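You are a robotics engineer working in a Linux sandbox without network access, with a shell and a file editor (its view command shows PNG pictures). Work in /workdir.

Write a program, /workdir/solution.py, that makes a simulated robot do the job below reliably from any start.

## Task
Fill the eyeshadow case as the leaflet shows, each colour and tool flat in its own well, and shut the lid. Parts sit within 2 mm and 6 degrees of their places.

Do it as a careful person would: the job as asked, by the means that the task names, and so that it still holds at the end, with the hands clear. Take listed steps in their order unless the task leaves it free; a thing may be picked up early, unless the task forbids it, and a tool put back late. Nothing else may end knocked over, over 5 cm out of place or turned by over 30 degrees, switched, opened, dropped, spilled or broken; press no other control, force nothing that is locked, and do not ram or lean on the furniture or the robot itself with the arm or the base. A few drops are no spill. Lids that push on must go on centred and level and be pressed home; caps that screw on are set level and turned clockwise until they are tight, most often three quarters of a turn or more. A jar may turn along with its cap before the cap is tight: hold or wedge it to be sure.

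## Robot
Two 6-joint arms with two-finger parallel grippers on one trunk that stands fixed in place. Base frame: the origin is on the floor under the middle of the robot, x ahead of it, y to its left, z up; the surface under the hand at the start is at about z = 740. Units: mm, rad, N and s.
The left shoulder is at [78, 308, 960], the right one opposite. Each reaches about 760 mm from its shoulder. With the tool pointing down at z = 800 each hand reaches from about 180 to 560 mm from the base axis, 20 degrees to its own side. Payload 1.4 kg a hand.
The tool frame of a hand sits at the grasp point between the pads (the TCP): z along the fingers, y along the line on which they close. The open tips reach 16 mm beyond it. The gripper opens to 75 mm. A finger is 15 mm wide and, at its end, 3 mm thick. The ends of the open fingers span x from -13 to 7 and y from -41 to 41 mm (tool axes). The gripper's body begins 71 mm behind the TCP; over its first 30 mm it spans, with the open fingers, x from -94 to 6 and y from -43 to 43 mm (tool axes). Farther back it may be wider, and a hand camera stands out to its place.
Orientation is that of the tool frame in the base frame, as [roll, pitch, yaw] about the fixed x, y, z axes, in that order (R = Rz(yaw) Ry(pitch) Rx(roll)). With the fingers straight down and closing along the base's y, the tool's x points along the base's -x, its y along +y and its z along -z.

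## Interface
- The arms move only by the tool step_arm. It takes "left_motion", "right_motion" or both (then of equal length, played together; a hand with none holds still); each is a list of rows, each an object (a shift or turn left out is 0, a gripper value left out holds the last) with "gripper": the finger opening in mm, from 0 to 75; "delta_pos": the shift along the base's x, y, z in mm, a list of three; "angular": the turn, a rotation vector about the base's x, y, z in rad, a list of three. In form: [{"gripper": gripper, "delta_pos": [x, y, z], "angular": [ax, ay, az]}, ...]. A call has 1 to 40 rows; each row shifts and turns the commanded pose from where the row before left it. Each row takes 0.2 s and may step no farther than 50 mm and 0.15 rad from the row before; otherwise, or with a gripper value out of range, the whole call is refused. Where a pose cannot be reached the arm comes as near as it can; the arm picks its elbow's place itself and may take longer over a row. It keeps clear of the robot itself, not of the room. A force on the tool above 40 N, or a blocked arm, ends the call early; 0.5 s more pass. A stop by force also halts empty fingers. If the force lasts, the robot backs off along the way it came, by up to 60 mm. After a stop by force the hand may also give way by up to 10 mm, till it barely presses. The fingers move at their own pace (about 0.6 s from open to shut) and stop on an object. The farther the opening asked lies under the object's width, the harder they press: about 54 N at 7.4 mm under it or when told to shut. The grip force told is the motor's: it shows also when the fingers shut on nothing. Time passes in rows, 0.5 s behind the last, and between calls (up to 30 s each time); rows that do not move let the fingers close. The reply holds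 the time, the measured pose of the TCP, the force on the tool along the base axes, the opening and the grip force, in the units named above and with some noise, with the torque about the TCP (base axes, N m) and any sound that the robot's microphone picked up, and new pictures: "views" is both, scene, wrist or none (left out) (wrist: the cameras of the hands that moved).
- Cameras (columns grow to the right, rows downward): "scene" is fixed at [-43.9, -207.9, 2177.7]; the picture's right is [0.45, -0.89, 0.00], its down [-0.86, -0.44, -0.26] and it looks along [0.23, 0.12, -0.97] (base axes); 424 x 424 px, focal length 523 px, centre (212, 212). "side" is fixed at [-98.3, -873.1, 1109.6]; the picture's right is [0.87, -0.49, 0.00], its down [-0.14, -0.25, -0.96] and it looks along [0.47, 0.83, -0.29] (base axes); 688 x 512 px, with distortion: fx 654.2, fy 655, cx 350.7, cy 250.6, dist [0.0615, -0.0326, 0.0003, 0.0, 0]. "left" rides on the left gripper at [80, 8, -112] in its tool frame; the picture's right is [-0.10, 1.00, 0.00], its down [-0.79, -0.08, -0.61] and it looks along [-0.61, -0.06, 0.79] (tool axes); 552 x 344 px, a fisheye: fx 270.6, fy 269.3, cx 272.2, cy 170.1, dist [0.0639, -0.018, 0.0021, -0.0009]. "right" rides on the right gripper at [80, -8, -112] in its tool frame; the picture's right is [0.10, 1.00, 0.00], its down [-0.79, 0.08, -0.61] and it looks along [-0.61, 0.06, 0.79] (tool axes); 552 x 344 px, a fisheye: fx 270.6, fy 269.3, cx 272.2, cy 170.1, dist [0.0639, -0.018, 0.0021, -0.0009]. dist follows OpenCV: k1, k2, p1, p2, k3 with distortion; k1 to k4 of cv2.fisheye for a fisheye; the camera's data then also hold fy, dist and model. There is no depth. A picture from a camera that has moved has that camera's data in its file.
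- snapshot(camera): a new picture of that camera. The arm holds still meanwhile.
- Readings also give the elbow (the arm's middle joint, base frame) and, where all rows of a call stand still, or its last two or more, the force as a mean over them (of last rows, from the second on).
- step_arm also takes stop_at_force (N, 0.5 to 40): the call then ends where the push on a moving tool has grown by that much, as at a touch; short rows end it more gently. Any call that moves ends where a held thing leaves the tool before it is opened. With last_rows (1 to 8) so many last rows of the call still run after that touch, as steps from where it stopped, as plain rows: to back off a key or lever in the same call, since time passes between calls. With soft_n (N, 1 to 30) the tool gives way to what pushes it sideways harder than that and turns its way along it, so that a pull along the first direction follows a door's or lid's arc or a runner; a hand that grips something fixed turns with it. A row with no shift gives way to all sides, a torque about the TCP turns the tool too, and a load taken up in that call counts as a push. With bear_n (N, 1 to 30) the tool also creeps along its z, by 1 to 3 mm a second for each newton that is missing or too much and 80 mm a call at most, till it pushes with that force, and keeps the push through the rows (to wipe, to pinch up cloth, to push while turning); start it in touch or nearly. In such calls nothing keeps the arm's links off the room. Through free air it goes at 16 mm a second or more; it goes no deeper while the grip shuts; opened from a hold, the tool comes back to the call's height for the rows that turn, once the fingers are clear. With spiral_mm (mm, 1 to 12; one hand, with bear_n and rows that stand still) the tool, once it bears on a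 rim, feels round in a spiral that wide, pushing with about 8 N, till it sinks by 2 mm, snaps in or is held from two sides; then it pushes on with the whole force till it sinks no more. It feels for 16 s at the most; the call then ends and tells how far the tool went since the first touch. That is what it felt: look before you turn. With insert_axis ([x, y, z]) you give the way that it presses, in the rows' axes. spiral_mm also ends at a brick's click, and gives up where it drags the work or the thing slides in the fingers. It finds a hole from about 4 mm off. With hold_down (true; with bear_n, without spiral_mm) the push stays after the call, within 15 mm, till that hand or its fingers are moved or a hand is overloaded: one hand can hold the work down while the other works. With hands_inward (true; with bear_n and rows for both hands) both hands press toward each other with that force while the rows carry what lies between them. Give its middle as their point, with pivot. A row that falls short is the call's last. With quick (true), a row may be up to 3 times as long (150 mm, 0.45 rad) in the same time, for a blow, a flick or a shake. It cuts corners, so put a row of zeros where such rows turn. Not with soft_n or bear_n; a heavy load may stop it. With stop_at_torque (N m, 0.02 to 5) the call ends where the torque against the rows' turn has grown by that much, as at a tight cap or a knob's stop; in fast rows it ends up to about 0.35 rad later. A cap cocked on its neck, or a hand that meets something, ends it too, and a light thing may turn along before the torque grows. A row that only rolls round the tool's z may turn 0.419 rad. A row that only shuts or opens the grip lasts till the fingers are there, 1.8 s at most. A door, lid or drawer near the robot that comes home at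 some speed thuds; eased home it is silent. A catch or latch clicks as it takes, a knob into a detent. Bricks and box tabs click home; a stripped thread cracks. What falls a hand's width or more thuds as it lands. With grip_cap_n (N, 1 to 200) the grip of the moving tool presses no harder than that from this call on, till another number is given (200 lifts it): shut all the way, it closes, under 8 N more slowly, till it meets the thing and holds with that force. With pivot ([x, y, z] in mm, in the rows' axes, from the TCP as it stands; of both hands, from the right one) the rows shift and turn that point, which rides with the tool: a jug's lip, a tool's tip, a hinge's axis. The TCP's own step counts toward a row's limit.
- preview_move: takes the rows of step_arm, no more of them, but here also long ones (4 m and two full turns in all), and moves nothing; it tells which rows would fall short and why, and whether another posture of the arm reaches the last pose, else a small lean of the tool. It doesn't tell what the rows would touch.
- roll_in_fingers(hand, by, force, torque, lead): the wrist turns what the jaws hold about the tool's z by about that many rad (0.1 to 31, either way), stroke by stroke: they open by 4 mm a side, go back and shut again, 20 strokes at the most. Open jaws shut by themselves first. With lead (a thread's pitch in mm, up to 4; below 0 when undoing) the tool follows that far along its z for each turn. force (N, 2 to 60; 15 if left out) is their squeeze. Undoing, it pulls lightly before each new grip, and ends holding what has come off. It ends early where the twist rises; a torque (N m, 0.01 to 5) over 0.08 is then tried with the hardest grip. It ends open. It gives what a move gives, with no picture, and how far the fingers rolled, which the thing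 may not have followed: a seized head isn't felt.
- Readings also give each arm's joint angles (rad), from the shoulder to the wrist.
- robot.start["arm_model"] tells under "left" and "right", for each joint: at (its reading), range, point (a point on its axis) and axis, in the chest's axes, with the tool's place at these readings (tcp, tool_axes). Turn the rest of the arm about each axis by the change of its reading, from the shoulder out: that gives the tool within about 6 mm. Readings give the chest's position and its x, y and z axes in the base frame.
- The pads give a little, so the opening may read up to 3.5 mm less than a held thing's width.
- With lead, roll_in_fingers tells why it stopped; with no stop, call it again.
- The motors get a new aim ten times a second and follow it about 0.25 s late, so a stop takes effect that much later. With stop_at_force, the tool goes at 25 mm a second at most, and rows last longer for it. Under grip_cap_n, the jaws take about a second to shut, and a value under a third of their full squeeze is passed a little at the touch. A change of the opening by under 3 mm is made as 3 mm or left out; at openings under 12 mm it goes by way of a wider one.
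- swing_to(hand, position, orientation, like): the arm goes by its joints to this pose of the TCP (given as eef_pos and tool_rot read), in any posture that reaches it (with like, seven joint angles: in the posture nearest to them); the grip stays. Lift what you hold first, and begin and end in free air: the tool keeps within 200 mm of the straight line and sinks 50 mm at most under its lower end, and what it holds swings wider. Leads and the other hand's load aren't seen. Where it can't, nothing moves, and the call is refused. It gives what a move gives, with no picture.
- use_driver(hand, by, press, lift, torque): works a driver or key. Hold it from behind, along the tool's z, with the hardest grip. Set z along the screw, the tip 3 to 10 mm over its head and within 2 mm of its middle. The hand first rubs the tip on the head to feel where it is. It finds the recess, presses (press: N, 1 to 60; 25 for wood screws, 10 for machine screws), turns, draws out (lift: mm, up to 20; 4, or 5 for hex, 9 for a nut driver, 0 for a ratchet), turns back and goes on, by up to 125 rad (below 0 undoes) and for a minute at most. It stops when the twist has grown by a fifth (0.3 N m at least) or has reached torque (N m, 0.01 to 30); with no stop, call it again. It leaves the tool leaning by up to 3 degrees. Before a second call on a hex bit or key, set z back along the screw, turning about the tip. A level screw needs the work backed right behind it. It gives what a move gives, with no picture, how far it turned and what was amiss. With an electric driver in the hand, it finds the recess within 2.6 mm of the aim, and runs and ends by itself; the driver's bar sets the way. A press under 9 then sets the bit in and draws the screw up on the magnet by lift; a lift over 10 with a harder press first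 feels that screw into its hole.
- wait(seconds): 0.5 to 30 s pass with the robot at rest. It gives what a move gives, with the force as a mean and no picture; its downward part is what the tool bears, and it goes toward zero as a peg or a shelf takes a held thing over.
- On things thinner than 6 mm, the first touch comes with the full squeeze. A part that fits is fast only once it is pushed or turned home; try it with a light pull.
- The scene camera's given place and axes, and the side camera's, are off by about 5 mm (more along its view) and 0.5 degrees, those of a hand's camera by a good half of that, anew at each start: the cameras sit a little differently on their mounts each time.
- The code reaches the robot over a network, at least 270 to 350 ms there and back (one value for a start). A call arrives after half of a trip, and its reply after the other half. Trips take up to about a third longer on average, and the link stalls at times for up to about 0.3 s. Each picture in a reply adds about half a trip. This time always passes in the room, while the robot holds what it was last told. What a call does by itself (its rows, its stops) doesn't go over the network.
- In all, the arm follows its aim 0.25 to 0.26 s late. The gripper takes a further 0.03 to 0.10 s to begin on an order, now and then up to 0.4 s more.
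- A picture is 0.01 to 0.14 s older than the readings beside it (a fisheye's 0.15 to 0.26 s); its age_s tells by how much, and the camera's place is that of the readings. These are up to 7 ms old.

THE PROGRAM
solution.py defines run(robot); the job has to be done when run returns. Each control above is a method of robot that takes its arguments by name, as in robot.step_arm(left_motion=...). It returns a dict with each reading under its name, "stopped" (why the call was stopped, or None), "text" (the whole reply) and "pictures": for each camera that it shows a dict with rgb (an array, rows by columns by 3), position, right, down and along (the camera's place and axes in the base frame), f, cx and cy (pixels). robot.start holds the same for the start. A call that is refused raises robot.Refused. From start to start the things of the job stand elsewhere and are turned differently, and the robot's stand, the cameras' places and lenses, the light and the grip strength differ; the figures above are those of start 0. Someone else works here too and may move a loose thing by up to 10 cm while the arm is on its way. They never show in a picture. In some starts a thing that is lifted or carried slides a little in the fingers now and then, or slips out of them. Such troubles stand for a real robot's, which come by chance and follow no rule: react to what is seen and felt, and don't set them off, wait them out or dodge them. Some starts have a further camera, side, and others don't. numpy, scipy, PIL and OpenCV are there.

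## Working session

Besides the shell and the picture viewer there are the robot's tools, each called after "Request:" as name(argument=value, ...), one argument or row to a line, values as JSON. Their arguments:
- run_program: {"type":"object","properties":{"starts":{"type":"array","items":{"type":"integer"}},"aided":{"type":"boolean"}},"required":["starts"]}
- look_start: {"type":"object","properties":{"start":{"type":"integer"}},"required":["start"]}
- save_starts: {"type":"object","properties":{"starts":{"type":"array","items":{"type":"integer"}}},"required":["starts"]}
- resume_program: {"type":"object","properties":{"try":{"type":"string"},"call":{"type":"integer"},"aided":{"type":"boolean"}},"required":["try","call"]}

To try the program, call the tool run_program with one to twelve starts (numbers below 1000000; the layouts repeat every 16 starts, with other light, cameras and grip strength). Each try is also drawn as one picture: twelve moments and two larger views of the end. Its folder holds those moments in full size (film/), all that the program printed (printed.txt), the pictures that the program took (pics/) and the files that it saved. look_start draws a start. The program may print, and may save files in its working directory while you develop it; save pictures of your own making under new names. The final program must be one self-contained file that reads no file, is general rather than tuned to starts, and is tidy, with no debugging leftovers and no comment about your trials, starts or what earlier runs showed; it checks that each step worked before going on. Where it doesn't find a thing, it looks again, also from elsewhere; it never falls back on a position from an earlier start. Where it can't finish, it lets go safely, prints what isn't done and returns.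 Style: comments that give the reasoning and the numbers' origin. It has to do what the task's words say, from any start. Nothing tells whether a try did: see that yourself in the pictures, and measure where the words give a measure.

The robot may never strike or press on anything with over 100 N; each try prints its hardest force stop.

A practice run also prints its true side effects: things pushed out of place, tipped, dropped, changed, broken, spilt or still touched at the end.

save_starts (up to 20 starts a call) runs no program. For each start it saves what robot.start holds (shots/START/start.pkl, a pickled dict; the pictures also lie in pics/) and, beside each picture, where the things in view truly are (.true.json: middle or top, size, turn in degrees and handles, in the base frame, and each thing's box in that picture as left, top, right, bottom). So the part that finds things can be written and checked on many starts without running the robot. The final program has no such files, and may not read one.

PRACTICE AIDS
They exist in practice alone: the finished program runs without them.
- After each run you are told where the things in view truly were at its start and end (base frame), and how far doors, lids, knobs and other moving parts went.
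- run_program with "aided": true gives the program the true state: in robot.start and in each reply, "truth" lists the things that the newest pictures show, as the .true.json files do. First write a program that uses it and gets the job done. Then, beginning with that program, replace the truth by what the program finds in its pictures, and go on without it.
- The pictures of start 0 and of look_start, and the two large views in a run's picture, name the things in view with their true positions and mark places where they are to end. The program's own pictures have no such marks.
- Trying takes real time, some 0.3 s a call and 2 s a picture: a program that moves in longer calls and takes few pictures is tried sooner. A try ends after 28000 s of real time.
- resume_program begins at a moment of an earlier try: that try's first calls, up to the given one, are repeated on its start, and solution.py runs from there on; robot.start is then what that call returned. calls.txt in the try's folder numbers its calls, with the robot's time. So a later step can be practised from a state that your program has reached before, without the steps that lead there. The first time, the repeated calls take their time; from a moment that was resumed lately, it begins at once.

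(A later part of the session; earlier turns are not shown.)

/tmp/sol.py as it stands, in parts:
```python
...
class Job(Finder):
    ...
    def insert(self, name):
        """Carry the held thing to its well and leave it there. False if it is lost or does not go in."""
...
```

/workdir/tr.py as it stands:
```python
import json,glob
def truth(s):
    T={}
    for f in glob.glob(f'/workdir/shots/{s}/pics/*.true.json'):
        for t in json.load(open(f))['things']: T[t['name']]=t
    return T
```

```bash
cd /workdir; cat dev/p9_job.py; cat dev/e_full.py; ps aux | grep python
```

```text
# ---------------------------------------------------------------- the job

SQUEEZE = 6.0  # mm under a thing's width: some 35 N
STEEP = 0.5  # a pan's face is measured only if the cosine of the view on it is over this


class Job(Finder):
    def __init__(self, robot):
        super().__init__(robot)
        self.held, self.missed = None, []

    def spots(self, fit):
        return resting_places(self.room, self.arms, case.seat(fit.name)[0] if fit.name in WELL else fit.p, fit)

    def worn(self, arm, p, R):
        """A cost for a pose that has been tried in vain."""
        return 2.0 * sum(a is arm and np.linalg.norm(at - p) < 12 and np.linalg.norm(axes - R) < 0.4 for a, at, axes in self.missed)

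    def plan(self, fit, detour):
        """The best grip's cost, that grip, and whether it leads to the well or, costing `detour`, to the board."""
        spots = self.spots(fit)
        best = (np.inf, None, False)
        for arm in self.arms:
            after = {}
            for grip in sorted(grips(self.room, arm, fit), key=lambda g: g.cost):
                cost = grip.cost + 0.7 * (arm is not self.busy) + self.worn(arm, grip.p, grip.R)
                if cost > best[0]:
                    continue
                if grip.kind not in after:
                    ways = entries(self.room, grip, fit.name) if grounded(fit) and fit.name in WELL else []
                    after[grip.kind] = (ways[0].cost if ways else np.inf, True)
                    if after[grip.kind][0] > detour and cost + detour < best[0]:
                        aside = lay_downs(self.room, grip, spots, landings(fit))
                        after[grip.kind] = min(after[grip.kind], (aside[0][0] + detour if aside else np.inf, False))
                if cost + after[grip.kind][0] < best[0]:
                    best = (cost + after[grip.kind][0], grip, after[grip.kind][1])
        LOG('plan', fit.name, best[0], best[1] and (best[1].arm.name, best[1].kind, best[1].cost), best[2]) #DEV
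        return best

    def shove(self, fit):
        """Push a thing that lies too far off toward the robot. False if there is no way to."""
        ways = [(cost + self.worn(arm, p, R), arm, p, end, R) for arm in self.arms for cost, p, end, R in shoves(self.room, arm, fit)]
        cost, arm, p, end, R = min(ways, key=lambda way: way[0], default=(np.inf,) * 5)
        if cost == np.inf:
            return False
        LOG('shove', cost, fit.p, p, end, R[:, 2], R[:, 1], arm.joints(p, R)[1]) #DEV
        self.missed.append((arm, p, R))
        arm.errors = arm.learnt.copy()
        if self.travel(arm, p + 24 * UP, R, 0):
            miss = self.settle(arm, p, R, beyond=5.0)
            low = UP * (np.clip(miss[2], -3, 2) - 1)
            self.track(arm, [(at + low, R) for at in np.linspace(p, end, 6)], 6)
            LOG('shoved', miss, arm.pose()[0] - end) #DEV
            self.glide(arm, arm.pose()[0] - 8 * unit(end - p) + 28 * UP, R)
        return True

    def sight(self, view, grip, fit):
        """Correct a thing's pose by a picture from the gripping hand, which shares its errors. False if it is gone."""
        (at, axes), shape = grip.found, grip.shape
        if not shape.tool and unit(view.p - at) @ axes[:, 2] < STEEP or not view.shows(view.pixel(at), 12):
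            LOG('blind') #DEV
            return True
        # The outline's size tells the height less well than the ground does.
        spread = np.array([5, 5, 0.1, 1, 1, 5]) if fit.flat else np.array([4, 4, 0.7, 3, 3, 3])
        now = follow(view, shape, at, axes, (10, 6, 3.5, 2.5), spread)
        if now is None or not may_be(now, fit.name) and now.doubt < 3:
            LOG('gone', now and now.name) #DEV
            return False
        turned = turn_of(now.R @ axes.T)
        LOG('sight', at, now.p - at, np.degrees(turned), now.support, now.grow) #DEV
        grip.found = now.p, turn(turned * UP * (not shape.round) if fit.flat else turned) @ axes
        return True

    def reach_round(self, grip, fit, touch, deep):
        """Lower the open fingers round a thing till it is well between their pads.

        Away from the case the arm knows its height only within 5 mm, so it may first `touch` the ground.
        A thing that is not yet meant for its well is held best if the fingers stay that `deep`.
        """
        arm, bias = grip.arm, np.zeros(3)

        def goal(low):
            p, R = grip.tool(*grip.found)
            return p - low * tip_height(p, R, arm.width) * UP, R

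        for _ in range(5):
            low = touch or deep
            p, R = goal(low)
            miss = self.settle(arm, p + bias, R, beyond=7.0 if touch else 3.0 * deep) + bias
            bias -= 0.5 * miss * [1, 1, not low]
            if touch:
                # If it stops over 4 mm early, a finger stands on something.
                touch = miss[2] > 4
                arm.errors[2] += miss[2] * (not touch)
                LOG('touch', miss) #DEV
                if not self.sight(self.look(arm), grip, fit) and touch:
                    return False
            p, R = goal(deep)
            miss = (arm.pose()[0] - p) @ turn(UP * np.arctan2(-R[0, 1], R[1, 1]))
            LOG('round it', miss) #DEV
            if not touch and (np.abs(miss) < [2.5, 4, 1.2 if grounded(fit) and not deep else 2]).all() and low == deep:
                return True
        return not touch and (np.abs(miss) < [3.5, 4.5, 2]).all()

    def take(self, grip, fit, direct):
        """Close the fingers on a thing and lift it. False if it has moved away, or is not held."""
        arm, shape, (at, axes) = grip.arm, grip.shape, grip.found
        arm.errors = arm.learnt.copy()
        self.missed.append((arm, grip.p, grip.R))
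        back = unit(UP - grip.R[:, 2]) * max(24, shape.hull(at, axes)[:, 2].max() - (grip.p + TIP * grip.R[:, 2])[2] + 14)
        # On a slanting hand the camera hangs low, and has to be raised to see a pan's face.
        eye = grip.p + back + grip.R @ arm.mount()[0]
        lift = next((h * UP for h in range(0, 81, 20) if shape.tool or unit(eye + h * UP - at) @ axes[:, 2] > STEEP + 0.05), 0 * UP)
        if not self.travel(arm, grip.p + back + lift, grip.R, grip.width + shape.slack):
            return False
        view = self.look(arm)
        on_case = case.distance(fit.p) < 0 and self.trim(arm, view)
        if not self.sight(view, grip, fit):
            self.forget(fit.p)
            self.note(view, fit.p, 130)
            return False
        if lift.any():
            self.glide(arm, grip.tool(*grip.found)[0] + back, grip.R)
        touch = grounded(fit) and not on_case
        if not self.reach_round(grip, fit, touch, touch and not direct):
            self.glide(arm, grip.p + back, grip.R)
            return False
        self.grip(arm, grip.width - SQUEEZE)
        LOG('closed', arm.width, arm.squeeze) #DEV
        self.held = grip
        if self.holding():
            grip.hold(*grip.found, *arm.pose())
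            self.feel(self.look(arm), np.array([3, 3, 0.2, 5, 5, 2]))
            self.glide(arm, arm.pose()[0] + back, grip.R)
        if not self.holding():
            LOG('NOT HELD', arm.width) #DEV
            self.let_go(shape.slack, back)
            return False
        self.forget(fit.p)
        return True

    def holding(self):
        """The pads give, so that the opening reads up to 3.5 mm under the width; empty, they shut by SQUEEZE."""
        return bool(self.held) and -4.2 < self.held.arm.width - self.held.width < 2.5 and self.held.arm.squeeze > 4

    def let_go(self, slack, away):
        arm = self.held.arm
        p, R = arm.pose()
        self.grip(arm, self.held.width + slack)
        self.held = None
        self.glide(arm, p + away, R)

    def feel(self, view, spread):
        """Measure how the thing sits in the fingers. The pads centre it and square it to themselves."""
        grip, shape = self.held, self.held.shape
        normal = unit(grip.axes[:, 2] * [1, 0, 1])
        long = unit(np.cross(np.cross(normal, grip.axes[:, 0]), normal))
        if not shape.round:
            long = np.array([0, np.sign(long[1]), 0]) if abs(long[1]) > 0.7 else unit(long * [1, 0, 1])
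        p, R = grip.arm.pose()
        at, axes = p + R @ (grip.at * [1, 0, 1]), R @ np.c_[long, np.cross(normal, long), normal]
        grip.hold(at, axes, p, R)
        fit = (shape.tool or unit(view.p - at) @ axes[:, 2] > STEEP) and follow(view, shape, at, axes, (10, 6, 3.5, 2.5), spread)
        if fit:
            grip.hold(fit.p, fit.R, p, R)
            LOG('held', grip.at, grip.axes[:, 2], 'moved', fit.p - at, np.degrees(turn_of(fit.R @ axes.T)), 'grow', fit.grow, fit.support) #DEV
        else: #DEV
            LOG('not felt', fit) #DEV

    def slide_in(self, entry, name):
        """Dip the held thing into its well and draw it to the wall. False if it does not get there."""
        grip, arm, bias = self.held, self.held.arm, np.zeros(3)

        def off():
            """From where it should end: the least way onward to any of the walls, aside and up."""
            d = (grip.thing()[0] - entry.pose()[0]) @ case.R
            LOG('   off', entry.walls @ d, d @ np.cross(UP, entry.ahead), d[2], np.degrees(turn_of(grip.thing()[1] @ entry.pose()[1].T)), 'tips', tip_height(*arm.pose(), grip.width)) #DEV
            return (entry.walls @ d).min(), (entry.walls @ d).max(), abs(d @ np.cross(UP, entry.ahead)), d[2]

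        for _ in range(4):
            p, R = grip.tool(*entry.pose(SHORT))
            bias -= 0.5 * (self.settle(arm, p + bias, R, beyond=4.0) + bias) * [1, 1, 0]
            least, most, aside, up = off()
            if not self.holding():
                return False
            if least < -8.5 or most > 0.5 or aside > 2.5 or up > 2.4:
                continue
            # Under load the links give, so that the readings run ahead: a picture has to tell how far it has come.
            for pull in (2.2, 3.2, 4.2):
                at, axes = grip.thing()
                self.drag(arm, at - HEIGHT * axes[:, 2], (entry.pose(-1.5)[0] - at) * [1, 1, 0], 1.2, pull)
                off() #DEV
                view = self.look(arm)
                if not self.holding():
                    return False
                if self.trim(arm, view, name):
                    self.feel(view, np.array([1, 1, 0.5, 4, 4, 2]))
                least, most, aside, up = off()
                if least > -0.6:
                    break
            if least > -2 and most < 2.5 and aside < 2.5:
                return True
        return False

    def insert(self, name):
        """Carry the held thing to its well and leave it there. False if it is lost or does not go in."""
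        grip, arm = self.held, self.held.arm
        for _ in range(3):
            ways = entries(self.room, grip, name)
            if not ways:
                return False
            p, R = grip.tool(*ways[0].pose(SHORT))
            if not self.travel(arm, p + 17 * UP, R) and self.holding():
                continue
            view = self.holding() and self.look(arm)
            if not self.holding():
                return False
            if not self.trim(arm, view, name):
                self.find_case(arm)
                continue
            # What slides in the fingers slides mostly down.
            self.feel(view, np.array([0.7, 0.7, 2, 5, 5, 2]))
            ways[0].suit(grip)
            LOG('entry', name, ways[0].cost, ways[0].headroom, ways[0].ahead, np.degrees(np.arccos(ways[0].axes[2, 2]))) #DEV
            if self.slide_in(ways[0], name):
                self.let_go(10, 26 * UP)
                return True
            if not self.holding():
                return False
        return False

    def put_down(self, fit):
        """Set the held thing on a free spot of the board, face up if the hand can turn that far."""
        grip, arm = self.held, self.held.arm
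        self.glide(arm, arm.pose()[0] + UP * max(0, 32 - arm.pose()[0][2]), arm.pose()[1])
        fit.flat = False
        ways = lay_downs(self.room, grip, self.spots(fit), landings(fit))
        if not ways:
            raise Stuck(f"there is no room to set the {fit.name} down")
        _, at, axes = ways[0]
        p, R = grip.tool(at, axes)
        LOG('put down', at, axes[:, 2], ways[0][0]) #DEV
        self.travel(arm, p + 24 * UP, R)
        if self.holding():
            self.settle(arm, p, R, beyond=4.0)
        self.let_go(12, 34 * unit(UP - arm.pose()[1][:, 2]))

    def release(self):
        """Set down what is held right where the hand is."""
        if self.held:
            p, R = self.held.arm.pose()
            X = np.concatenate([p + finger_points(self.held.width) @ R.T, self.held.shape.hull(*self.held.thing())])
            self.settle(self.held.arm, p - UP * (X[:, 2] - ground(X)).min(), R, beyond=2.0)
            self.let_go(12, 34 * UP)

    def fill(self, name):
        last, detour = np.array([60, 240 if SHAPE[name].round else -260, BOARD_Z]), 6.0
        for _ in range(10):
            fit = self.find(name, last)
            last = fit.p
            LOG('found', fit.name, fit.p, fit.R[:, 2], fit.floor, fit.flat, fit.doubt) #DEV
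            if np.linalg.norm(fit.p - case.seat(name)[0]) < 3 and self.sits(self.busy, fit.sights[-1].view, name):
                return
            cost, grip, direct = self.plan(fit, detour)
            if (grip is None or grip.cost > 8) and fit.flat and self.shove(fit):
                continue
            if grip is None:
                raise Stuck(f"no hand can take the {name}")
            if not self.take(grip, fit, direct):
                continue
            if direct and self.insert(name):
                if self.sits(grip.arm, self.look(grip.arm), name):
                    return
                LOG('NOT SEATED', name) #DEV
                last = case.seat(name)[0]
                continue
            if self.holding():
                detour += 6 * grounded(fit)
                self.put_down(fit)
            else:
                LOG('LOST', grip.arm.pose()[0], grip.arm.width) #DEV
                self.let_go(grip.shape.slack, 20 * UP)
            last = grip.arm.pose()[0] * [1, 1, 0]
            self.note(self.look(grip.arm), last, 60)
        raise Stuck(f"the {name} does not go into its well")

    def check(self):
        """Look once more at each well that counts as filled: later work may have disturbed it."""
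        view = None
        for name in sorted(self.room.filled, key=lambda name: WELL[name][1]):
            seat = case.seat(name)[0]
            if view is None or np.linalg.norm(view.p - seat) > 215 or not seated(self.trim(self.busy, view, name), name):
                view = self.look_at(self.nearer_arm(seat), seat, 160, opening=75)
            self.room.filled.remove(name)
            if not self.sits(self.busy, view, name):
                LOG('CHECK FAILED', name) #DEV

    def raise_lid(self, arm):
        """Take the lid between open fingers at its side and swing it over to 55 degrees, where it begins to sink."""
        out = case.R[:, 1] * arm.side
        way = [straddle(arm, angle, 120, 0.4) for angle in np.linspace(LID_OPEN, rad(55), 11)]
        p, R = way[0]
        if self.travel(arm, p - 45 * R[:, 2] + 20 * out, R, STRADDLE) and self.glide(arm, p, R):
            self.send(arm, arm.paced([arm.nearest(*pose) for pose in way[1:]], 12), still=2, learn=0)
        LOG('swept', arm.pose()[0] - way[-1][0], self.reply[arm.name + '_contact_force']) #DEV
        p, R = arm.pose()
        self.glide(arm, p + 50 * out + 20 * UP, R, 10)

    def press_lid(self, arm):
        """Follow the lid down with shut fingers and press it home. They come down where no pan or tool is under it."""
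        def over(angle, beyond=0.0):
            tip = case.pose(HINGE + 135 * np.array([-np.cos(angle), 0, np.sin(angle)]) + [0, 42.3 * arm.side, -beyond], SEATED)[0]
            poses = [tool_axes(arm.bearing(tip), rad(pitch)) for pitch in range(0, 45, 5)]
            return min(((tip - TIP * R[:, 2], R) for R in poses), key=lambda pose: arm.effort(*pose))

        arm.opening, (p, R) = 0.0, over(rad(100))
        high = [(np.r_[at[:2], 215], R) for at in (arm.pose()[0], p)]
        self.send(arm, arm.paced([arm.nearest(*pose) for pose in high + [(p, R)]], 35), still=1)
        self.send(arm, arm.paced([arm.nearest(*over(angle)) for angle in np.linspace(rad(100), rad(8), 12)[1:]], 10), still=1, learn=0)
        # The arm gives 2.5 mm for each newton, so this presses with some 12 N.
        p, R = over(0.0)
        self.send(arm, arm.paced([arm.nearest(p - 25 * UP, R)], 5), still=2, learn=0)
        height = (arm.pose()[0] + TIP * arm.pose()[1][:, 2])[2]
        LOG('pressed', height, self.clicked, self.reply[arm.name + '_contact_force']) #DEV
        self.glide(arm, p + 45 * UP, R)
        return height

    def shut(self):
        """True once the lid has clicked home, or bears the fingertips at its shut height of 10 mm."""
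        self.clicked = False
        for arm in self.arms * 2:
            arm.errors = arm.learnt.copy()
            if not self.trim(arm, self.look_at(arm, case.pose([0, 60 * arm.side, 0], SEATED)[0], 200, opening=60)):
                self.find_case(arm)
            self.raise_lid(arm)
            if 7.5 < self.press_lid(arm) < 13 or self.clicked:
                self.room.lid_open = False
                return True
        return False

    def do(self):
        self.set_up()
        for _ in range(3):
            for name in WELL:
                try:
                    if name not in self.room.filled:
                        self.fill(name)
                        LOG('DONE', name) #DEV
                except Stuck as why:
                    print(why)
                    LOG('FAILED', name, why) #DEV
                    self.release()
            self.check()
            if len(self.room.filled) == len(WELL):
                break
        else:
            raise Stuck("the lid stays open, since these are not in their wells: " + ", ".join(n for n in WELL if n not in self.room.filled))
        if not self.shut():
            raise Stuck("the lid is not shut")


def run(robot):
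    job = Job(robot)
    try:
        job.do()
        print("The case is filled and shut.")
    except (Stuck, robot.Refused) as why:
        print("Not done:", why)
        job.release()
    if job.busy:
        job.park(job.busy)
CAP=2100
def experiment(robot):
    w=which(robot); LOG('layout',w)
    su=Finder.set_up
    def set_up(j):
        su(j); arm=j.arms[1]
        for x,y,pitch,width in ((-95,-60,0,0),(-95,40,0,0)):
            arm.errors=arm.learnt.copy()
            tip=np.array([x,y,BOARD_Z]); R=tool_axes(0,rad(pitch))
            p=tip-R@[1,0,TIP]; p=p-UP*tip_height(p,R,width)
            if arm.effort(p,R)==np.inf or j.room.crowding(p,R,0,low=True)>0.5: continue
            j.travel(arm,p+24*UP,R,width); j.settle(arm,p,R,beyond=6)
            v=j.look(arm); c2=tip_height(*arm.pose(),arm.width); j.trim(arm,v); d=tip_height(*arm.pose(),arm.width)
            LOG('TOUCH',arm.name,arm.pose()[0],'read',c2,'pic',d)
            j.glide(arm,p+28*UP,R)
    Finder.set_up=set_up
    _run(robot)
agent     6688  0.0  0.0   4320  2672 ?        S    14:18   0:00 grep python
```

```bash
cd /workdir; cat dev/an2.py; cat dev/mine4.py; cat dev/lib.py | head -80; cat dev/devtail.py
```

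```text
import sys,re,glob,numpy as np
num=lambda s:[float(x) for x in re.findall(r'-?\d+\.?\d*',s)]
run=sys.argv[1]
for d in sorted(glob.glob(f'/workdir/runs/{run}_start*')):
    L=open(d+'/log.txt').read().split('\n'); seq=None; arm='?'
    for i,l in enumerate(L):
        w=l.split()
        if len(w)<3: continue
        if w[2]=='plan' and w[5]!='None': arm=w[5][1]; first=True
        if w[2]=='held': g=num(l.split('held')[1]); hz=g[2]; gr=g[-2]
        if w[2]=='closed': pg=num(L[i+1].split('held')[1])[-2] if ' held' in L[i+1] else np.nan
        if w[2]=='entry' and first: n=num(l.split(w[3])[1]); seq=dict(name=w[3][:4],head=n[1],ahead=n[2:4],tilt=n[5],o=[],hz=hz,pg=pg,call=w[0],ns=0); first=False
        if w[2]=='settle' and seq: seq['ns']+=1
        if w[2]=='off' and seq:
            a=num(l[l.index('['):l.index(']')]); b=num(l[l.index(']'):]); kind=L[i-1].split()[2]
            if seq['ns']==1 and (kind in('held','not','settle') ): seq['o'].append((min(a),b[1],b[-1]))
        if seq and (w[2] in('DONE','LOST','put','CAP','FAILED') or w[2]=='NOT'):
            o=seq['o']; rad=np.dot(seq['ahead'],[.72,-.69] if arm=='l' else [.9,.4])
            print(d[-2:],seq['call'],seq['name'],arm,'rad%+.1f'%rad,'hd%.1f'%seq['head'],'t%.0f'%seq['tilt'],'g%.2f'%seq['pg'],' '.join('%.1f'%x[0] for x in o),'up%.1f tip%.1f'%o[-1][1:] if o else '',seq['ns'] if seq['ns']>1 else '','' if w[2]=='DONE' else w[2]); seq=None
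from lib import *
import sys; sys.path.insert(0,'..')
from tr import truth
out=[]
for run in sys.argv[2:]:
    s=int(run.split('start')[1])%16; r,get,calls=loadrun(run); T={}
    for n,t in truth(s).items():
        n=n.replace(' eyeshadow pan','').replace('deep ','').replace(' pan',''); T[n]=(turn([0,0,-r['yaw']])@(np.array(t['centre'])-r['origin']),t['tilt'])
    off=None; last=None
    for vv in r['views']:
        a,v=get(vv['call'],False)
        if vv['call']<50: a,v=get(vv['call'])
        if v.p[2]<115 or (last is not None and np.linalg.norm(v.p-last)<12): continue
        last=v.p; b=board_colour(v); v.board=v.board if b is None else b
        for fits in find_pans(v):
            f=fits[0]; n=min(T,key=lambda n:np.linalg.norm((T[n][0]-f.p)[:2])); d=np.linalg.norm((T[n][0]-f.p)[:2])
            lab=('metal' if T[n][1]>150 else n) if d<30 and T[n][0] is not None and SHAPE[n] is f.shape and n not in vv['filled'] else 'junk'
            for m in vv['filled']:
                if np.linalg.norm(case.seat(m)[0]-f.p)<18: lab='S'+m
            uv=v.pixel(f.p); k=int(np.ceil(42*v.f[0]/np.linalg.norm(f.p-v.p))); 
            S=f.sights[-1]; w=copy.copy(v)
            x0,y0=np.maximum(np.round(uv).astype(int)-k,0); 
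            out.append(dict(run=run,call=vv['call'],lab=lab,name=f.name,doubt=f.doubt,p=f.p,R=f.R,round=f.shape.round,floor=f.floor,flat=f.flat,support=f.support,colour=S.colour,board=v.board,rim=S.rim,eye=v.p,kind=type(S).__name__,grow=f.grow,d=d))
    print(run,len(out),flush=True)
pickle.dump(out,open(sys.argv[1],'wb'))
import glob,os,pickle,sys,time
HERE=os.path.dirname(os.path.abspath(__file__))
SRC=''.join(open(f).read() for f in sorted(glob.glob(HERE+'/p[0-9]_*.py')))
SRC+=open(HERE+'/devtail.py').read()
open('/tmp/sol.py','w').write(SRC)
exec(compile(SRC,'/tmp/sol.py','exec'))
from mont import mont
np.set_printoptions(suppress=True,precision=2,linewidth=220)
def gam(rgb,s=1,g=.65): return cv2.resize((255*(np.clip(rgb,0,255)/255)**g).astype('u1'),None,fx=s,fy=s,interpolation=cv2.INTER_CUBIC)
def dots(im,uv,s=1,c=(0,255,0),r=1):
    for q in np.reshape(uv,(-1,2)):
        if np.abs(q).max()<5000: cv2.circle(im,tuple(np.round((q+.5)*s-.5).astype(int).tolist()),r,c,-1)
    return im
def loadviews():
    O=pickle.load(open(HERE+'/views.pkl','rb')); out={}
    for k,(o,e,V) in O.items():
        out[k]=[]
        for d in V:
            v=View.__new__(View); v.__dict__.update(d); v.rgb=v.rgb.astype('f4'); v.grey=v.rgb.mean(2); out[k].append(v)
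    return out
def ortho(V,z,x0,x1,y0,y1,res):
    X,Y=np.meshgrid(np.arange(x1,x0,-res),np.arange(y1,y0,-res),indexing='ij'); P=np.stack([X,Y,X*0+z],-1); im=np.zeros(P.shape,'f4'); best=np.full(X.shape,1e9)
    for v in V:
        uv=v.pixel(P); d=np.linalg.norm(P-v.p,axis=-1)**2/(v.p[2]-z); ok=v.shows(uv,8)&(d<best)&(np.linalg.norm(uv-v.c,axis=-1)<290); im[ok]=v.sample(v.rgb,uv)[ok]; best[ok]=d[ok]
    return im
def grid(im,x1,y1,res,step=50,c=(255,0,0)):
    for x in range(int(x1//step*step),int(x1-im.shape[0]*res),-step):
        cv2.putText(im,str(x),(2,int((x1-x)/res)-2),0,.4,c)
        for y in range(int(y1//step*step),int(y1-im.shape[1]*res),-step): cv2.drawMarker(im,(int(round((y1-y)/res)),int(round((x1-x)/res))),c,0,7)
    for y in range(int(y1//step*step),int(y1-im.shape[1]*res),-step): cv2.putText(im,str(y),(int((y1-y)/res),12),0,.4,c)
    return im
def loadrun(d):
    """views of a run by call, with arms"""
    from PIL import Image
    d='/workdir/runs/'+d; r=pickle.load(open(d+'/rec.pkl','rb'))
    arms={h:Arm(h,r['start']) for h in HANDS}
    fs=sorted([f for f in os.listdir(d+'/pics') if f.endswith(('left.png','right.png')) and not f.startswith('000')],key=lambda f:int(f.split('_')[0]))
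    if len(fs)!=len(r['views']):
        import json
        keep=[]; k=0
        for v in r['views']:
            while np.abs(np.array(json.load(open(d+'/pics/'+fs[k][:-3]+'json'))['position'])-v['meta']['position']).max()>1e-3: k+=1
            keep.append(fs[k]); k+=1
        fs=keep
    for a in arms.values(): a.origin,a.yaw=r['origin'],r['yaw']; a.learnt=r['learnt'][a.name]; a.errors=a.learnt.copy()
    idx={v['call']:(v,f) for v,f in zip(r['views'],fs)}
    def get(call,learnt=True):
        v,f=idx[call]; a=arms[v['hand']]; a.errors=a.learnt.copy() if learnt else v['errors'].copy()
        a.q=v['q']; a.width=v['width']; a.board=v['board']
        w=View(dict(v['meta'],rgb=np.array(Image.open(d+'/pics/'+f).convert('RGB')))); w.q,w.width,w.board,w.call=v['q'],v['width'],v['board'],call
        a.place(w); case.p,case.R=v.get('case',(np.zeros(3),np.eye(3))); return a,w
    return r,get,list(idx)
def well_dots():
    out=[]
    for n,w in WELL.items():
        if SHAPE[n].round: out+=[w*[1,1,0]+14.43*heading(a) for a in np.arange(24)*np.pi/12]
        else: out+=[w*[1,1,0]+[x,y,0] for x in (-14.85,14.85) for y in np.linspace(-25.5,25.5,9)]+[w*[1,1,0]+[x,y,0] for y in (-25.5,25.5) for x in np.linspace(-14.85,14.85,7)]
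    return np.array(out)

# ---- development recorder
import pickle as _pk, traceback as _tb, time as _tm
np.set_printoptions(suppress=True,precision=2,linewidth=250)
_S=dict(n=0,t=0,views=[],f=None,truth={})
def _fmt(a):
    if isinstance(a,(float,np.floating)): return f'{a:.2f}'
    if isinstance(a,(list,tuple)): return '('+' '.join(_fmt(x) for x in a)+')'
    return str(a)
def LOG(*a):
    if _S['f']: _S['f'].write(f"{_S['n']} {_S['t']:.0f} "+' '.join(_fmt(x) for x in a)+'\n'); _S['f'].flush()
class _Rec:
    def __init__(s,r): s._r=r; s.start=r.start; s.Refused=r.Refused
    def __getattr__(s,k):
        f=getattr(s._r,k)
        def g(**kw):
            if _S['t']>globals().get('CAP',1500): raise KeyboardInterrupt('CAP')
            r=f(**kw); _S['n']+=1; _S['t']=r.get('time_s',_S['t'])
            for h in HANDS:
                if h+'_contact_force' in r: _S[h+'F']=np.round(r[h+'_contact_force'])
            for t in r.get('truth') or []: _S['truth'][t['name']]=t
            odd=[l for l in r['text'].split('\n') if l.strip() and not l.startswith(('left_','right_','chest','time_s','left joints allow','right joints allow','stops so far','truth'))]
            if odd and k!='snapshot': LOG('TEXT',[l[:260] for l in odd])
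            return r
        return g
_view=Arm.view
def _v(self,pic):
    v=_view(self,pic); v.call=_S['n']; v.hand=self.name; _S['views'].append(dict(call=_S['n'],hand=self.name,q=v.q,width=v.width,errors=self.errors.copy(),learnt=self.learnt.copy(),board=v.board,case=(case.p.copy(),case.R.copy()),filled=list(_S['job'].room.filled),meta={k:x for k,x in pic.items() if k!='rgb'})); return v
Arm.view=_v
_init=Mover.__init__
def _i(self,robot): _init(self,robot); _S['job']=self
Mover.__init__=_i
_run=run
def run(robot):
    _S['f']=open('log.txt','w'); t=_tm.process_time()
    try: (globals().get('experiment') or _run)(_Rec(robot))
    except KeyboardInterrupt: LOG('CAP'); print('cap')
    except Exception: LOG(_tb.format_exc()); print(_tb.format_exc()[-500:])
    LOG('END cpu',_tm.process_time()-t)
    j=_S['job']; st={k:v for k,v in robot.start.items() if k!='pictures'}
    _pk.dump(dict(start=st,views=_S['views'],origin=j.arms[0].origin,yaw=j.arms[0].yaw,leaflet=j.room.leaflet if j.room else None,learnt={a.name:a.learnt for a in j.arms},truth=_S['truth']),open('rec.pkl','wb'))
def which(robot):
    "layout number, dev only"
    import sys; sys.path.insert(0,'/workdir')
    best=(1e9,-1)
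    for s in range(16):
        st=_pk.load(open(f'/workdir/shots/{s}/start.pkl','rb'))
        best=min(best,(np.abs(np.array(st['left_eef_pos'])-robot.start['left_eef_pos']).sum()+np.abs(np.array(st['right_eef_pos'])-robot.start['right_eef_pos']).sum(),s))
    return best[1]
def station_only(j,hands,survey=False):
    for arm in j.arms: j.park(arm)
    p,yaw,leaflet,score=find_station(j.robot.snapshot(camera="scene")["pictures"]["scene"])
    for arm in j.arms: arm.origin,arm.yaw=p,yaw
    j.room=Room(leaflet,[arm.base() for arm in j.arms])
    for k in hands: j.calibrate(j.arms[k])
```

```bash
cd /workdir; python3 dev/an2.py 016 | cut -c1-220 | head -70
```

```text
23 74 appl r rad+0.4 hd6.3 t7 g-0.27 -4.0 -2.1 -0.6 up1.5 tip4.1  
23 97 brus r rad+0.4 hd5.5 t7 g0.07 -4.3 -0.1 up-0.3 tip1.7  
23 119 penc r rad+0.4 hd6.1 t7 g0.23 -3.9 -3.5 -2.7 1.9 up-1.4 tip0.8  
23 144 pear r rad-0.9 hd5.5 t9 g0.38 -4.1 -0.2 up-1.6 tip0.6  
23 163 cham r rad+0.4 hd4.4 t13 g0.00 -2.6 0.3 up-1.7 tip-0.1  
23 210 rose r rad-0.9 hd5.2 t10 g0.13 -3.2 -2.0 -1.9 -1.8 up-2.5 tip-0.7  
23 233 bron r rad+0.9 hd4.4 t10 g0.19 -3.4 -1.5 -1.9 -0.3 up-2.4 tip-0.8  
23 261 whit l rad+0.0 hd3.8 t13 g-0.04 -4.6 -2.7 -0.2 up-1.1 tip-1.0  
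23 282 yell l rad-1.0 hd6.2 t13 g-0.05 -5.2 -2.4 -2.5 -2.4 up-3.1 tip-0.5 7 
23 366 oran l rad-1.0 hd4.6 t13 g-0.01 -4.2 -2.3 -2.3 -2.2 up-1.6 tip-0.6 8 
23 440 red l rad-1.0 hd5.3 t13 g0.04 -4.5 up-2.1 tip-0.2 3 
23 483 pink r rad+1.0 hd4.8 t13 g-0.06 -2.0 1.2 up-1.5 tip-0.1  
23 505 purp l rad-0.9 hd5.0 t13 g-0.15 -4.7 -3.8 -1.7 -1.7 up-1.7 tip-0.5  
23 529 gree l rad+0.9 hd4.8 t13 g0.13 -4.0 1.5 up-0.9 tip0.5  
23 568 teal l rad-1.0 hd4.9 t13 g-0.32 -4.9 -1.2 -1.1 -1.0 up-1.4 tip0.2  
23 606 blue l rad-0.5 hd7.1 t13 g-0.25 -5.2 -0.2 up-0.1 tip3.3  
23 646 grey l rad+0.9 hd9.6 t13 g0.20 -4.9 5.5 up-5.4 tip0.0 5 NOT
23 700 grey r rad+1.0 hd4.0 t13 g-0.26 -2.3 0.3 up-0.7 tip-0.3  
23 747 brow l rad-1.0 hd5.8 t13 g0.05 -5.3 -0.2 up-0.8 tip1.6  
23 765 blac l rad-0.8 hd5.3 t13 g0.06 -4.3 -1.1 -1.4 -1.8 up-1.1 tip0.9  
32 74 appl r rad+0.4 hd5.2 t9 g0.00 -2.8 -2.7 -1.5 0.5 up0.1 tip1.9  
32 257 penc r rad+0.4 hd5.0 t7 g0.21 -3.5 -3.6 -2.2 -0.9 up0.2 tip1.6  
32 298 pear r rad+0.4 hd5.8 t10 g0.12 -3.1 0.1 up-2.2 tip0.6  
32 354 cham r rad-0.9 hd5.9 t8 g0.06 -4.1 -4.0 -1.0 -1.2 up-3.8 tip-1.3  
32 377 rose r rad+0.9 hd5.4 t10 g0.12 -3.5 -0.5 up-2.6 tip-0.2  
32 395 bron r rad-0.4 hd4.9 t8 g0.26 -3.7 -1.9 -0.8 -1.0 up-4.2 tip-2.8  
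32 420 whit l rad-1.0 hd5.7 t13 g-0.11 -3.8 -1.2 -1.2 -1.2 up-2.0 tip0.4  
32 444 yell l rad+1.0 hd6.8 t13 g-0.30 -5.2 2.9 up-0.7 tip2.3 2 
32 466 oran l rad-1.0 hd5.6 t13 g-0.08 -6.0 -2.8 -2.7 -2.7 up-2.2 tip-0.3 10 
32 557 red l rad-1.0 hd5.1 t13 g0.02 -4.7 -2.9 -2.7 -2.6 up-1.8 tip-0.2 4 
32 603 pink l rad-0.9 hd5.0 t13 g-0.35 -4.1 -4.1 -3.1 -3.1 up-1.7 tip-0.8 8 
32 672 purp l rad-1.0 hd6.6 t13 g-0.06 -4.8 -5.3 -5.3 -5.9 up-4.1 tip-1.1 3 NOT
32 726 purp r rad-1.0 hd5.7 t13 g-0.30 -4.5 -1.3 -1.3 -1.2 up-1.9 tip0.4  
32 761 gree l rad+0.9 hd6.1 t13 g0.06 -2.6 -1.4 1.0 up-2.5 tip0.1  
32 781 teal l rad-0.8 hd6.1 t13 g-0.23 -3.9 -1.0 -1.0 -0.9 up-1.4 tip1.6  
32 805 blue l rad-0.8 hd4.1 t13 g0.00 -3.6 -1.1 -1.0 -1.1 up-0.7 tip-0.1  
32 840 grey l rad+0.6 hd7.8 t13 g0.04 -3.5 2.0 up-3.2 tip0.7  
35 68 appl r rad+0.4 hd5.8 t7 g0.02 -3.0 -3.2 1.4 up-0.5 tip1.7  
35 93 brus r rad+0.4 hd4.9 t7 g0.21 -5.2 -5.2 -3.1 -0.9 up-0.5 tip0.6  NOT
35 122 brus r rad+0.4 hd6.3 t7 g-0.23 -4.3 0.5 up-0.5 tip2.0  
35 143 penc r rad+0.4 hd5.4 t9 g0.18 -5.1 -5.1 -2.5 -0.5 up0.5 tip2.2  
35 170 pear r rad-0.9 hd4.1 t8 g0.45 -3.5 -2.1 -2.2 -2.2 up-2.6 tip-1.9 8 
35 234 cham r rad+0.4 hd5.8 t10 g0.12 -3.9 -0.8 0.7 up-2.7 tip-0.0  
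35 254 rose r rad-0.9 hd5.2 t8 g0.12 -6.4 -1.4 -1.4 -1.5 up-3.4 tip-1.5  
35 307 bron r rad+0.9 hd4.7 t10 g0.12 -3.8 0.1 up-1.2 tip0.4  
35 351 whit l rad-1.0 hd5.7 t13 g0.19 -2.3 -1.2 -1.1 -1.1 up-1.4 tip1.0  
35 377 yell l rad+1.0 hd7.1 t13 gnan -3.0 0.3 up-1.9 tip1.5  
35 395 oran l rad-1.0 hd5.7 t13 g-0.25 -3.9 -1.2 -1.2 -1.3 up-1.7 tip0.7  
35 419 red l rad-1.0 hd4.4 t13 g-0.05 -5.6 -1.5 -1.5 -1.4 up-1.4 tip-0.3  
35 444 pink l rad+0.6 hd7.3 t13 gnan -5.5 -4.2 -4.1 -4.2 up-2.0 tip1.5 12 put
35 548 pink r rad-0.2 hd4.7 t13 g0.05 -5.5 -1.6 -1.4 -1.2 up-1.9 tip-0.8  
35 571 purp l rad-0.8 hd4.8 t13 g-0.11 -6.0 -2.3 -1.9 -2.4 up-2.0 tip-0.7 11 
35 650 gree l rad-0.9 hd5.0 t13 g-0.28 -3.7 -0.8 -0.4 up0.1 tip1.9  
35 671 teal l rad+1.0 hd7.6 t13 g-0.17 -6.1 -1.4 -0.0 up-2.6 tip1.5  NOT
35 696 teal l rad+0.9 hd5.4 t13 g0.57 -4.5 up2.8 tip4.8 7 
37 71 appl r rad+0.4 hd4.9 t7 g-0.03 -7.4 -7.0 -3.8 2.1 up0.3 tip1.2  
37 98 brus r rad+0.4 hd4.7 t7 g0.13 -5.4 2.3 up-0.3 tip0.6  
37 120 penc r rad+0.4 hd5.8 t7 g0.23 -4.2 -4.4 -3.7 2.3 up-1.7 tip0.3  
37 266 pear r rad-0.9 hd5.8 t8 gnan -3.7 -0.6 -0.8 -1.2 up-4.0 tip-1.2  
37 289 cham r rad-0.9 hd5.5 t10 g0.13 -5.0 up-2.4 tip-0.5 2 
37 316 rose r rad-0.9 hd5.3 t8 g0.17 -2.5 -1.4 -1.3 -1.4 up-4.1 tip-2.5  
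37 355 bron r rad-0.4 hd6.4 t8 g0.21 -3.5 -0.3 up-3.9 tip-0.8  
37 378 whit l rad+0.8 hd7.3 t13 g-0.12 -5.0 2.0 up-3.0 tip0.5  
37 399 yell l rad+0.9 hd6.1 t13 gnan -3.8 -1.0 -1.0 -1.0 up-1.8 tip0.5  
37 459 oran l rad-0.9 hd5.7 t13 g-0.05 -7.2 -5.3 -3.6 -2.4 up-1.5 tip0.3 3 
37 497 red l rad-1.0 hd5.2 t13 g-0.16 -9.7 up2.1 tip3.9 2 
37 521 pink l rad-1.0 hd5.5 t13 gnan -5.1 -3.6 -4.4 -4.4 up-2.9 tip-1.7 12 put
37 583 pink r rad+1.0 hd7.0 t13 g-0.20 -7.4 2.5 up-2.7 tip0.6 2 
37 608 purp l rad-0.9 hd5.4 t13 gnan -7.3 4.2 up4.2 tip5.9 12 put
37 666 purp r rad+1.0 hd5.9 t13 g0.08 -3.6 3.4 up-3.1 tip-0.8 12 put
```

```bash
cd /workdir; grep -l shoved runs/*/log.txt; grep -h -A12 ' shove ' runs/01[3-6]*/log.txt | grep -E 'shove|found|plan' | cut -c1-200 | head -20; cat dev/t_plan.py; cat dev/an.py; cat v/a.txt
```

```text
runs/014_start13/log.txt
runs/014_start2/log.txt
63 165 shove 4.93 [280.93 255.82 -10.57] [294.93 252.54  -7.54] [249.98 266.3   -7.54] [ 0.75 -0.23 -0.62] [-0.59  0.18 -0.79] 2.84
66 183 shoved [-1.54 -3.54 -3.96] [ 0.13 -2.28 -3.24]
81 230 found grey [240.74 270.15 -10.59] [ 0. -0.  1.] -19.60 True 3.68
81 230 plan grey 7.43 (left (0 43) 3.91) True
154 399 shove 0.05 [322.27 248.71 -10.61] [337.24 248.29  -6.81] [265.55 254.97  -6.81] [ 0.74 -0.07 -0.67] [-0.67  0.06 -0.74] 4.48
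158 420 shoved [ 2.96 -2.99  0.92] [-0.27 -1.7  -2.82]
162 429 found yellow [318.32 248.83 -10.64] [0. 0. 1.] -19.60 True 2.60
162 429 plan yellow inf None False
162 429 shove 0.25 [318.32 248.83 -10.64] [330.85 237.8   -6.4 ] [267.18 271.42  -6.4 ] [ 0.78 -0.07 -0.62] [-0.57  0.3  -0.76] 14.36
165 446 shoved [ 1.61 -3.25  0.59] [ 4.09 -0.66  3.76]
172 468 found yellow [269.35 278.21 -12.03] [ 0. -0.  1.] -19.60 True 2.02
172 468 plan yellow 3.27 (left (0 43) 1.59) True
from lib import *
import json
sys.path.insert(0,'..')
from tr import truth
class FakeRobot: pass
for s in map(int,sys.argv[1:]):
    S=pickle.load(open(f'../shots/{s}/start.pkl','rb')); r=FakeRobot(); r.start=S; j=Job(r)
    p,yaw,leaf,sc=find_station(S['pictures']['scene'])
    for a in j.arms: a.origin,a.yaw=p,yaw
    j.room=Room(leaf,[a.base() for a in j.arms]); T=truth(s); F={}
    for n,t in T.items():
        n=n.replace(' eyeshadow pan','').replace('deep ','').replace(' pan',''); c=turn([0,0,-yaw])@(np.array(t['centre'])-p); c[2]+=.5
        if t['tilt']>3: continue
        f=Fit.__new__(Fit); f.shape=SHAPE[n]; f.R=turn([0,0,rad(t['yaw'])-yaw]); f.floor=BOARD_Z if c[2]>-10 else TABLE_Z; f.p=np.r_[c[:2],f.floor+9]; f.flat=True; f.name=n; f.tilt=0; F[n]=f
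    for n,x in (('pencil',86.3),('applicator',131.8),('brush',177)):
        f=Fit.__new__(Fit); f.shape=SHAPE[n]; f.R=turn([0,0,-np.pi/2]); f.p=np.array([x,-236.5,6.7]); f.flat=True; f.floor=REST_Z; f.name=n; f.tilt=0; F[n]=f
    j.room.loose=list(F.values()); out=[]; t=time.time()
    for n in WELL:
        if n in F:
            f=F[n]
            for _ in range(4):
                c,g,d=j.plan(f,6)
                if g:
                    e=entries(j.room,g,n)[0] if d else None
                    out.append(f"{n[:3]}:{g.arm.name[0]}{g.kind[1]}{'' if d else '*'}"+(f"({g.cost:.0f}/{c:.0f})" if c>4 else '')+(f"d{e.dip:.1f}" if e and e.dip<2.6 else ''))
                if g and g.cost<=8: break
                w=min([(c,a,p0,e,R) for a in j.arms for c,p0,e,R in shoves(j.room,a,f)],key=lambda w:w[0],default=None)
                if not w or w[0]==np.inf: out.append(f'{n}:NONE{f.p.round()}'); break
                way=unit(w[3]-w[2]); L=np.linalg.norm(w[3]-w[2])-7
                out.append(f'[{n} {f.p[:2].round()} shove{(way*L)[:2].round()} c{w[0]:.1f} pitch{np.degrees(np.arccos(-w[4][2,2])):.0f} spare{w[1].joints(w[2],w[4])[1]:.0f}]'); f.p=f.p+way*L
            j.room.loose=[x for x in j.room.loose if x is not f]
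        j.room.filled.append(n)
    print(s,p[:2].round(),f'{time.time()-t:.0f}s',' '.join(out))
import sys,re,glob
# compact story of a run: an.py 016 [starts]
run=sys.argv[1]
for d in sorted(glob.glob(f'/workdir/runs/{run}_start*')):
    if sys.argv[2:] and d.split('start')[-1] not in sys.argv[2:]: continue
    out=[];t0=0;cur=''
    for l in open(d+'/log.txt'):
        w=l.split()
        if len(w)<3 or not w[0].isdigit(): out.append(l.rstrip()[:150]); continue
        k=w[2]; t=int(w[1])
        if k=='layout': out.append(f'== {d[-11:]} layout {w[3]}')
        elif k=='calibrated': t0=t
        elif k=='found': cur+=f' |{w[0]}'+('M' if w[3]=='metal' else '')
        elif k=='plan': cur+=(w[5][1] if w[5]!='None' else 'X')+('' if w[-1]=='True' else '*')
        elif k=='note': cur+='n' if not cur.endswith('n') else ''; 
        elif k=='touch': cur+='t'
        elif k=='round': cur+='r'
        elif k=='closed': cur+='C'
        elif k=='gone': cur+='(gone)'
        elif k=='blind': cur+='b'
        elif k=='entry': cur+='E'
        elif k=='settle' and 'E' in cur.split('|')[-1]: cur+='s'
        elif k=='held' and cur and cur[-1] in 'sd': cur+='d'
        elif k=='sits?': cur+='?'
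        elif k=='shove': cur+='S'
        elif k=='put': cur+='P'
        elif k=='NOT': cur+='-' if w[3]=='SEATED' else '(NH)'
        elif k in('LOST','STOPPED','tight','case','CHECK','anchor'): cur+=f'({k})'
        elif k in('DONE','FAILED','CAP'): out.append(f"{(w[3] if len(w)>3 else '')[:5]} {'' if k=='DONE' else k} {t-t0}s{cur}"); cur=''; t0=t
        elif k in('swept','pressed','END','TOUCH'): out.append(l.strip()[:120])
    if cur: out.append(cur)
    print('\n'.join(out))
016_start42 1450
014_start10 1951
```

```bash
cd /workdir; grep -n -E 'brown' runs/016_start32/log.txt | grep -v note | head; awk '$1>=856' runs/016_start32/log.txt | grep -v -E 'trim|note' | cut -c1-230 | head -70
```

```text
1050:848 2000 found brown [-131.2   237.03  -10.6 ] [ 0. -0.  1.] -19.60 True 1.49
1051:848 2000 plan brown 2.86 (right (0 -10) 1.25) True
1065:862 2041 found brown [-131.21  237.8   -10.72] [ 0. -0.  1.] -19.60 True 3.28
1066:862 2041 plan brown 4.74 (right (0 21) 3.06) True
1094:883 2088 found brown [-131.35  239.36  -10.56] [ 0. -0.  1.] -19.60 True 1.43
1095:883 2088 plan brown 3.62 (right (0 14) 1.98) True
856 2025   settle [-1.1  -4.26 15.57] [ 12.95  28.2   11.12 -45.52  10.82   8.46] [ 20.  56.  -4. -71.  22.  16.] [ 0.  1. -0. -1.  0.  0.]
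856 2025 touch [ 2.46 -1.96 15.57]
857 2026 gone None
862 2041 found brown [-131.21  237.8   -10.72] [ 0. -0.  1.] -19.60 True 3.28
862 2041 plan brown 4.74 (right (0 21) 3.06) True
866 2055 sight [-131.21  237.8   -10.72] [-4.12  2.86  0.01] [ 0.13 -0.01  0.  ] 1.00 0.30
867 2059   settle [-0.56 -6.93 15.7 ] [  8.25  26.54  18.75 -46.31 -18.61 -19.3 ] [ 12.  55.   7. -74.  -9. -11.] [ 0.  1. -0. -1.  0.  0.]
867 2059 touch [ 6.14 -3.27 15.7 ]
868 2060 sight [-135.33  240.67  -10.72] [-1.7   0.64  0.01] [ 0.18 -0.01  0.  ] 1.00 0.39
868 2060 round it [-8.55 -1.88 12.65]
869 2061 TEXT (right hand out of reach, approached as far as the arm can: row 3 (row 3: the arm would meet the robot's body; short by 4.0 mm and 0.017 rad))
869 2061 STOPPED None right [-128.43  236.62   14.72] [-0.27  0.22 -0.94] [ 65.  53.  74.  47.  74. -71.]
869 2061 touch [ 7.63 -3.93 16.1 ]
870 2062 sight [-137.03  241.3   -10.71] [-0.57  0.29  0.01] [0.21 0.03 0.  ] 1.00 0.42
870 2062 round it [-9.03 -1.86 13.05]
871 2064 TEXT (right hand out of reach, approached as far as the arm can: row 1 (row 1: the arm would meet the robot's body; short by 8.0 mm and 0.017 rad))
871 2064 STOPPED None right [-128.43  236.62   14.72] [-0.27  0.22 -0.94] [ 65.  53.  74.  47.  74. -71.]
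871 2064 touch [ 8.2  -4.22 16.1 ]
872 2065 sight [-137.6   241.59  -10.71] [-0.03 -0.1   0.01] [0.23 0.06 0.  ] 1.00 0.42
872 2065 round it [-9.01 -1.87 13.04]
873 2066 TEXT (right hand out of reach, approached as far as the arm can: row 1 (row 1: the arm would meet the robot's body; short by 7.0 mm and 0.017 rad))
873 2066 STOPPED None right [-128.47  236.54   14.72] [-0.27  0.22 -0.94] [ 65.  53.  74.  47.  74. -71.]
873 2066 touch [ 8.19 -4.2  16.1 ]
874 2067 sight [-137.63  241.49  -10.7 ] [-0.   -0.01  0.01] [ 0.22  0.02 -0.  ] 1.00 0.43
874 2067 round it [-9.01 -1.88 13.04]
875 2068 TEXT (right hand out of reach, approached as far as the arm can: row 1 (row 1: the arm would meet the robot's body; short by 7.0 mm and 0.017 rad))
875 2068 STOPPED None right [-128.47  236.54   14.72] [-0.27  0.22 -0.94] [ 65.  53.  74.  47.  74. -71.]
875 2068 touch [ 8.19 -4.19 16.1 ]
876 2069 sight [-137.63  241.49  -10.7 ] [ 0.01 -0.01  0.01] [ 0.22  0.01 -0.  ] 1.00 0.42
876 2069 round it [-8.99 -1.89 13.03]
883 2088 found brown [-131.35  239.36  -10.56] [ 0. -0.  1.] -19.60 True 1.43
883 2088 plan brown 3.62 (right (0 14) 1.98) True
885 2100 CAP
885 2100 END cpu 167.21
```

```bash
cd /workdir; cat dev/sv.py; python3 dev/sv.py 016_start32 848 857 868 883 z=1.3; grep -E '^(84[0-9]|85[0-6]) ' runs/016_start32/log.txt | cut -c1-250; python3 -c "
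import sys; sys.path.insert(0,'.')
from tr import truth
T=truth(0)
print([ (n,t) for n,t in T.items() if 'brown' in n])"
```

```text
from lib import *
# sv.py run_start calls... [z=zoom] [c=x0,y0,x1,y1] [p=x,y,z marker]
run=sys.argv[1]; r,get,calls=loadrun(run); o=dict(a.split('=') for a in sys.argv[2:] if '=' in a); z=float(o.get('z',1)); x0,y0,x1,y1=map(int,o.get('c','0,0,552,344').split(',')); ims=[]
for c in [int(a) for a in sys.argv[2:] if '=' not in a]:
    c=min(k for k in calls if k>=c); a,v=get(c,False); im=gam(v.rgb,z)
    if 'p' in o: dots(im,v.pixel(np.array(list(map(float,o['p'].split(','))))+ROUND.edge[::2,0]),z)
    im=im[int(y0*z):int(y1*z),int(x0*z):int(x1*z)].copy(); cv2.putText(im,str(c),(4,14),0,.5,(255,0,0)); ims.append(im)
n=int(o.get('n',2)); ims+=[ims[0]*0]*(-len(ims)%n)
cv2.imwrite('/workdir/v/a.png',np.vstack([np.hstack(ims[k:k+n]) for k in range(0,len(ims),n)])[...,::-1])
840 1982 trim [-0.55  0.21  0.18 -0.11  0.03  0.03  0.08  0.06 -0.  ] 0.93
840 1982 not felt False
840 1982 entry grey 1.46 7.78 [-0.16 -0.99  0.  ] 13.00
841 1986   settle [ 1.    0.14 -1.53] [  1.02   2.67 -11.9   17.28   1.73  -1.28] [ 5. 22.  3. -8. 15.  5.] [ 0.  1.  1. -1.  0.  0.]
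841 1986    off [-3.51] 0.89 -1.48 [-0.42 -0.17  0.11] tips 2.66
842 1988    off [3.63] 0.02 -2.93 [-2.15  0.48 -0.33] tips 0.92
843 1990 trim [-0.58 -1.1   0.13 -0.17  0.06  0.08  0.16  0.11  0.01] 0.90
843 1990 not felt False
843 1990    off [2.04] 0.13 -3.18 [-2.06  0.51 -0.39] tips 0.67
846 1995 trim [0.46 0.79 0.   0.52 0.13 0.08 0.07 0.03 0.01] 0.91
846 1995 sits? grey 1 rise 0.31 off 0.46 [0.34 0.31 0.2 ] [0.23 0.62] 0.84 1.00
846 1995 DONE grey
848 2000 note ((brown -131 237 -11 0 1.5))
848 2000 found brown [-131.2   237.03  -10.6 ] [ 0. -0.  1.] -19.60 True 1.49
848 2000 plan brown 2.86 (right (0 -10) 1.25) True
851 2012 sight [-131.2   237.03  -10.6 ] [ 3.01 -1.63  0.  ] [-0.02  0.01  0.  ] 0.90 0.19
852 2016   settle [-0.16  0.77 15.2 ] [  2.57  26.29  12.49 -42.71  12.78   5.47] [ 12.  54.  -2. -68.  27.  16.] [ 0.  1. -0. -1.  0.  0.]
852 2016 touch [-0.77  0.17 15.2 ]
853 2017 sight [-128.19  235.41  -10.6 ] [-3.06  1.82  0.  ] [ 0.07  0.06 -0.  ] 0.79 0.11
853 2017 round it [ 2.89  0.22 12.84]
854 2021   settle [-0.5  -2.83 15.57] [  9.72  26.55  14.34 -46.13  10.77   9.87] [ 16.  52.   4. -76.  21.  18.] [ 0.  1. -0. -1.  0.  0.]
854 2021 touch [ 2.78 -1.68 15.57]
855 2022 sight [-131.25  237.23  -10.6 ] [0.32 0.23 0.  ] [ 0.24  0.12 -0.  ] 0.73 -0.18
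855 2022 round it [ 3.11  0.15 13.21]
856 2025   settle [-1.1  -4.26 15.57] [ 12.95  28.2   11.12 -45.52  10.82   8.46] [ 20.  56.  -4. -71.  22.  16.] [ 0.  1. -0. -1.  0.  0.]
856 2025 touch [ 2.46 -1.96 15.57]
[('brown eyeshadow pan', {'name': 'brown eyeshadow pan', 'centre': [271.0, 28.0, 751.0], 'size': [27.0, 27.0, 9.0], 'yaw': 13.0, 'tilt': 37, 'foot_top_z': [738.0, 764.0], 'box': [17, 80, 33, 100]})]
```

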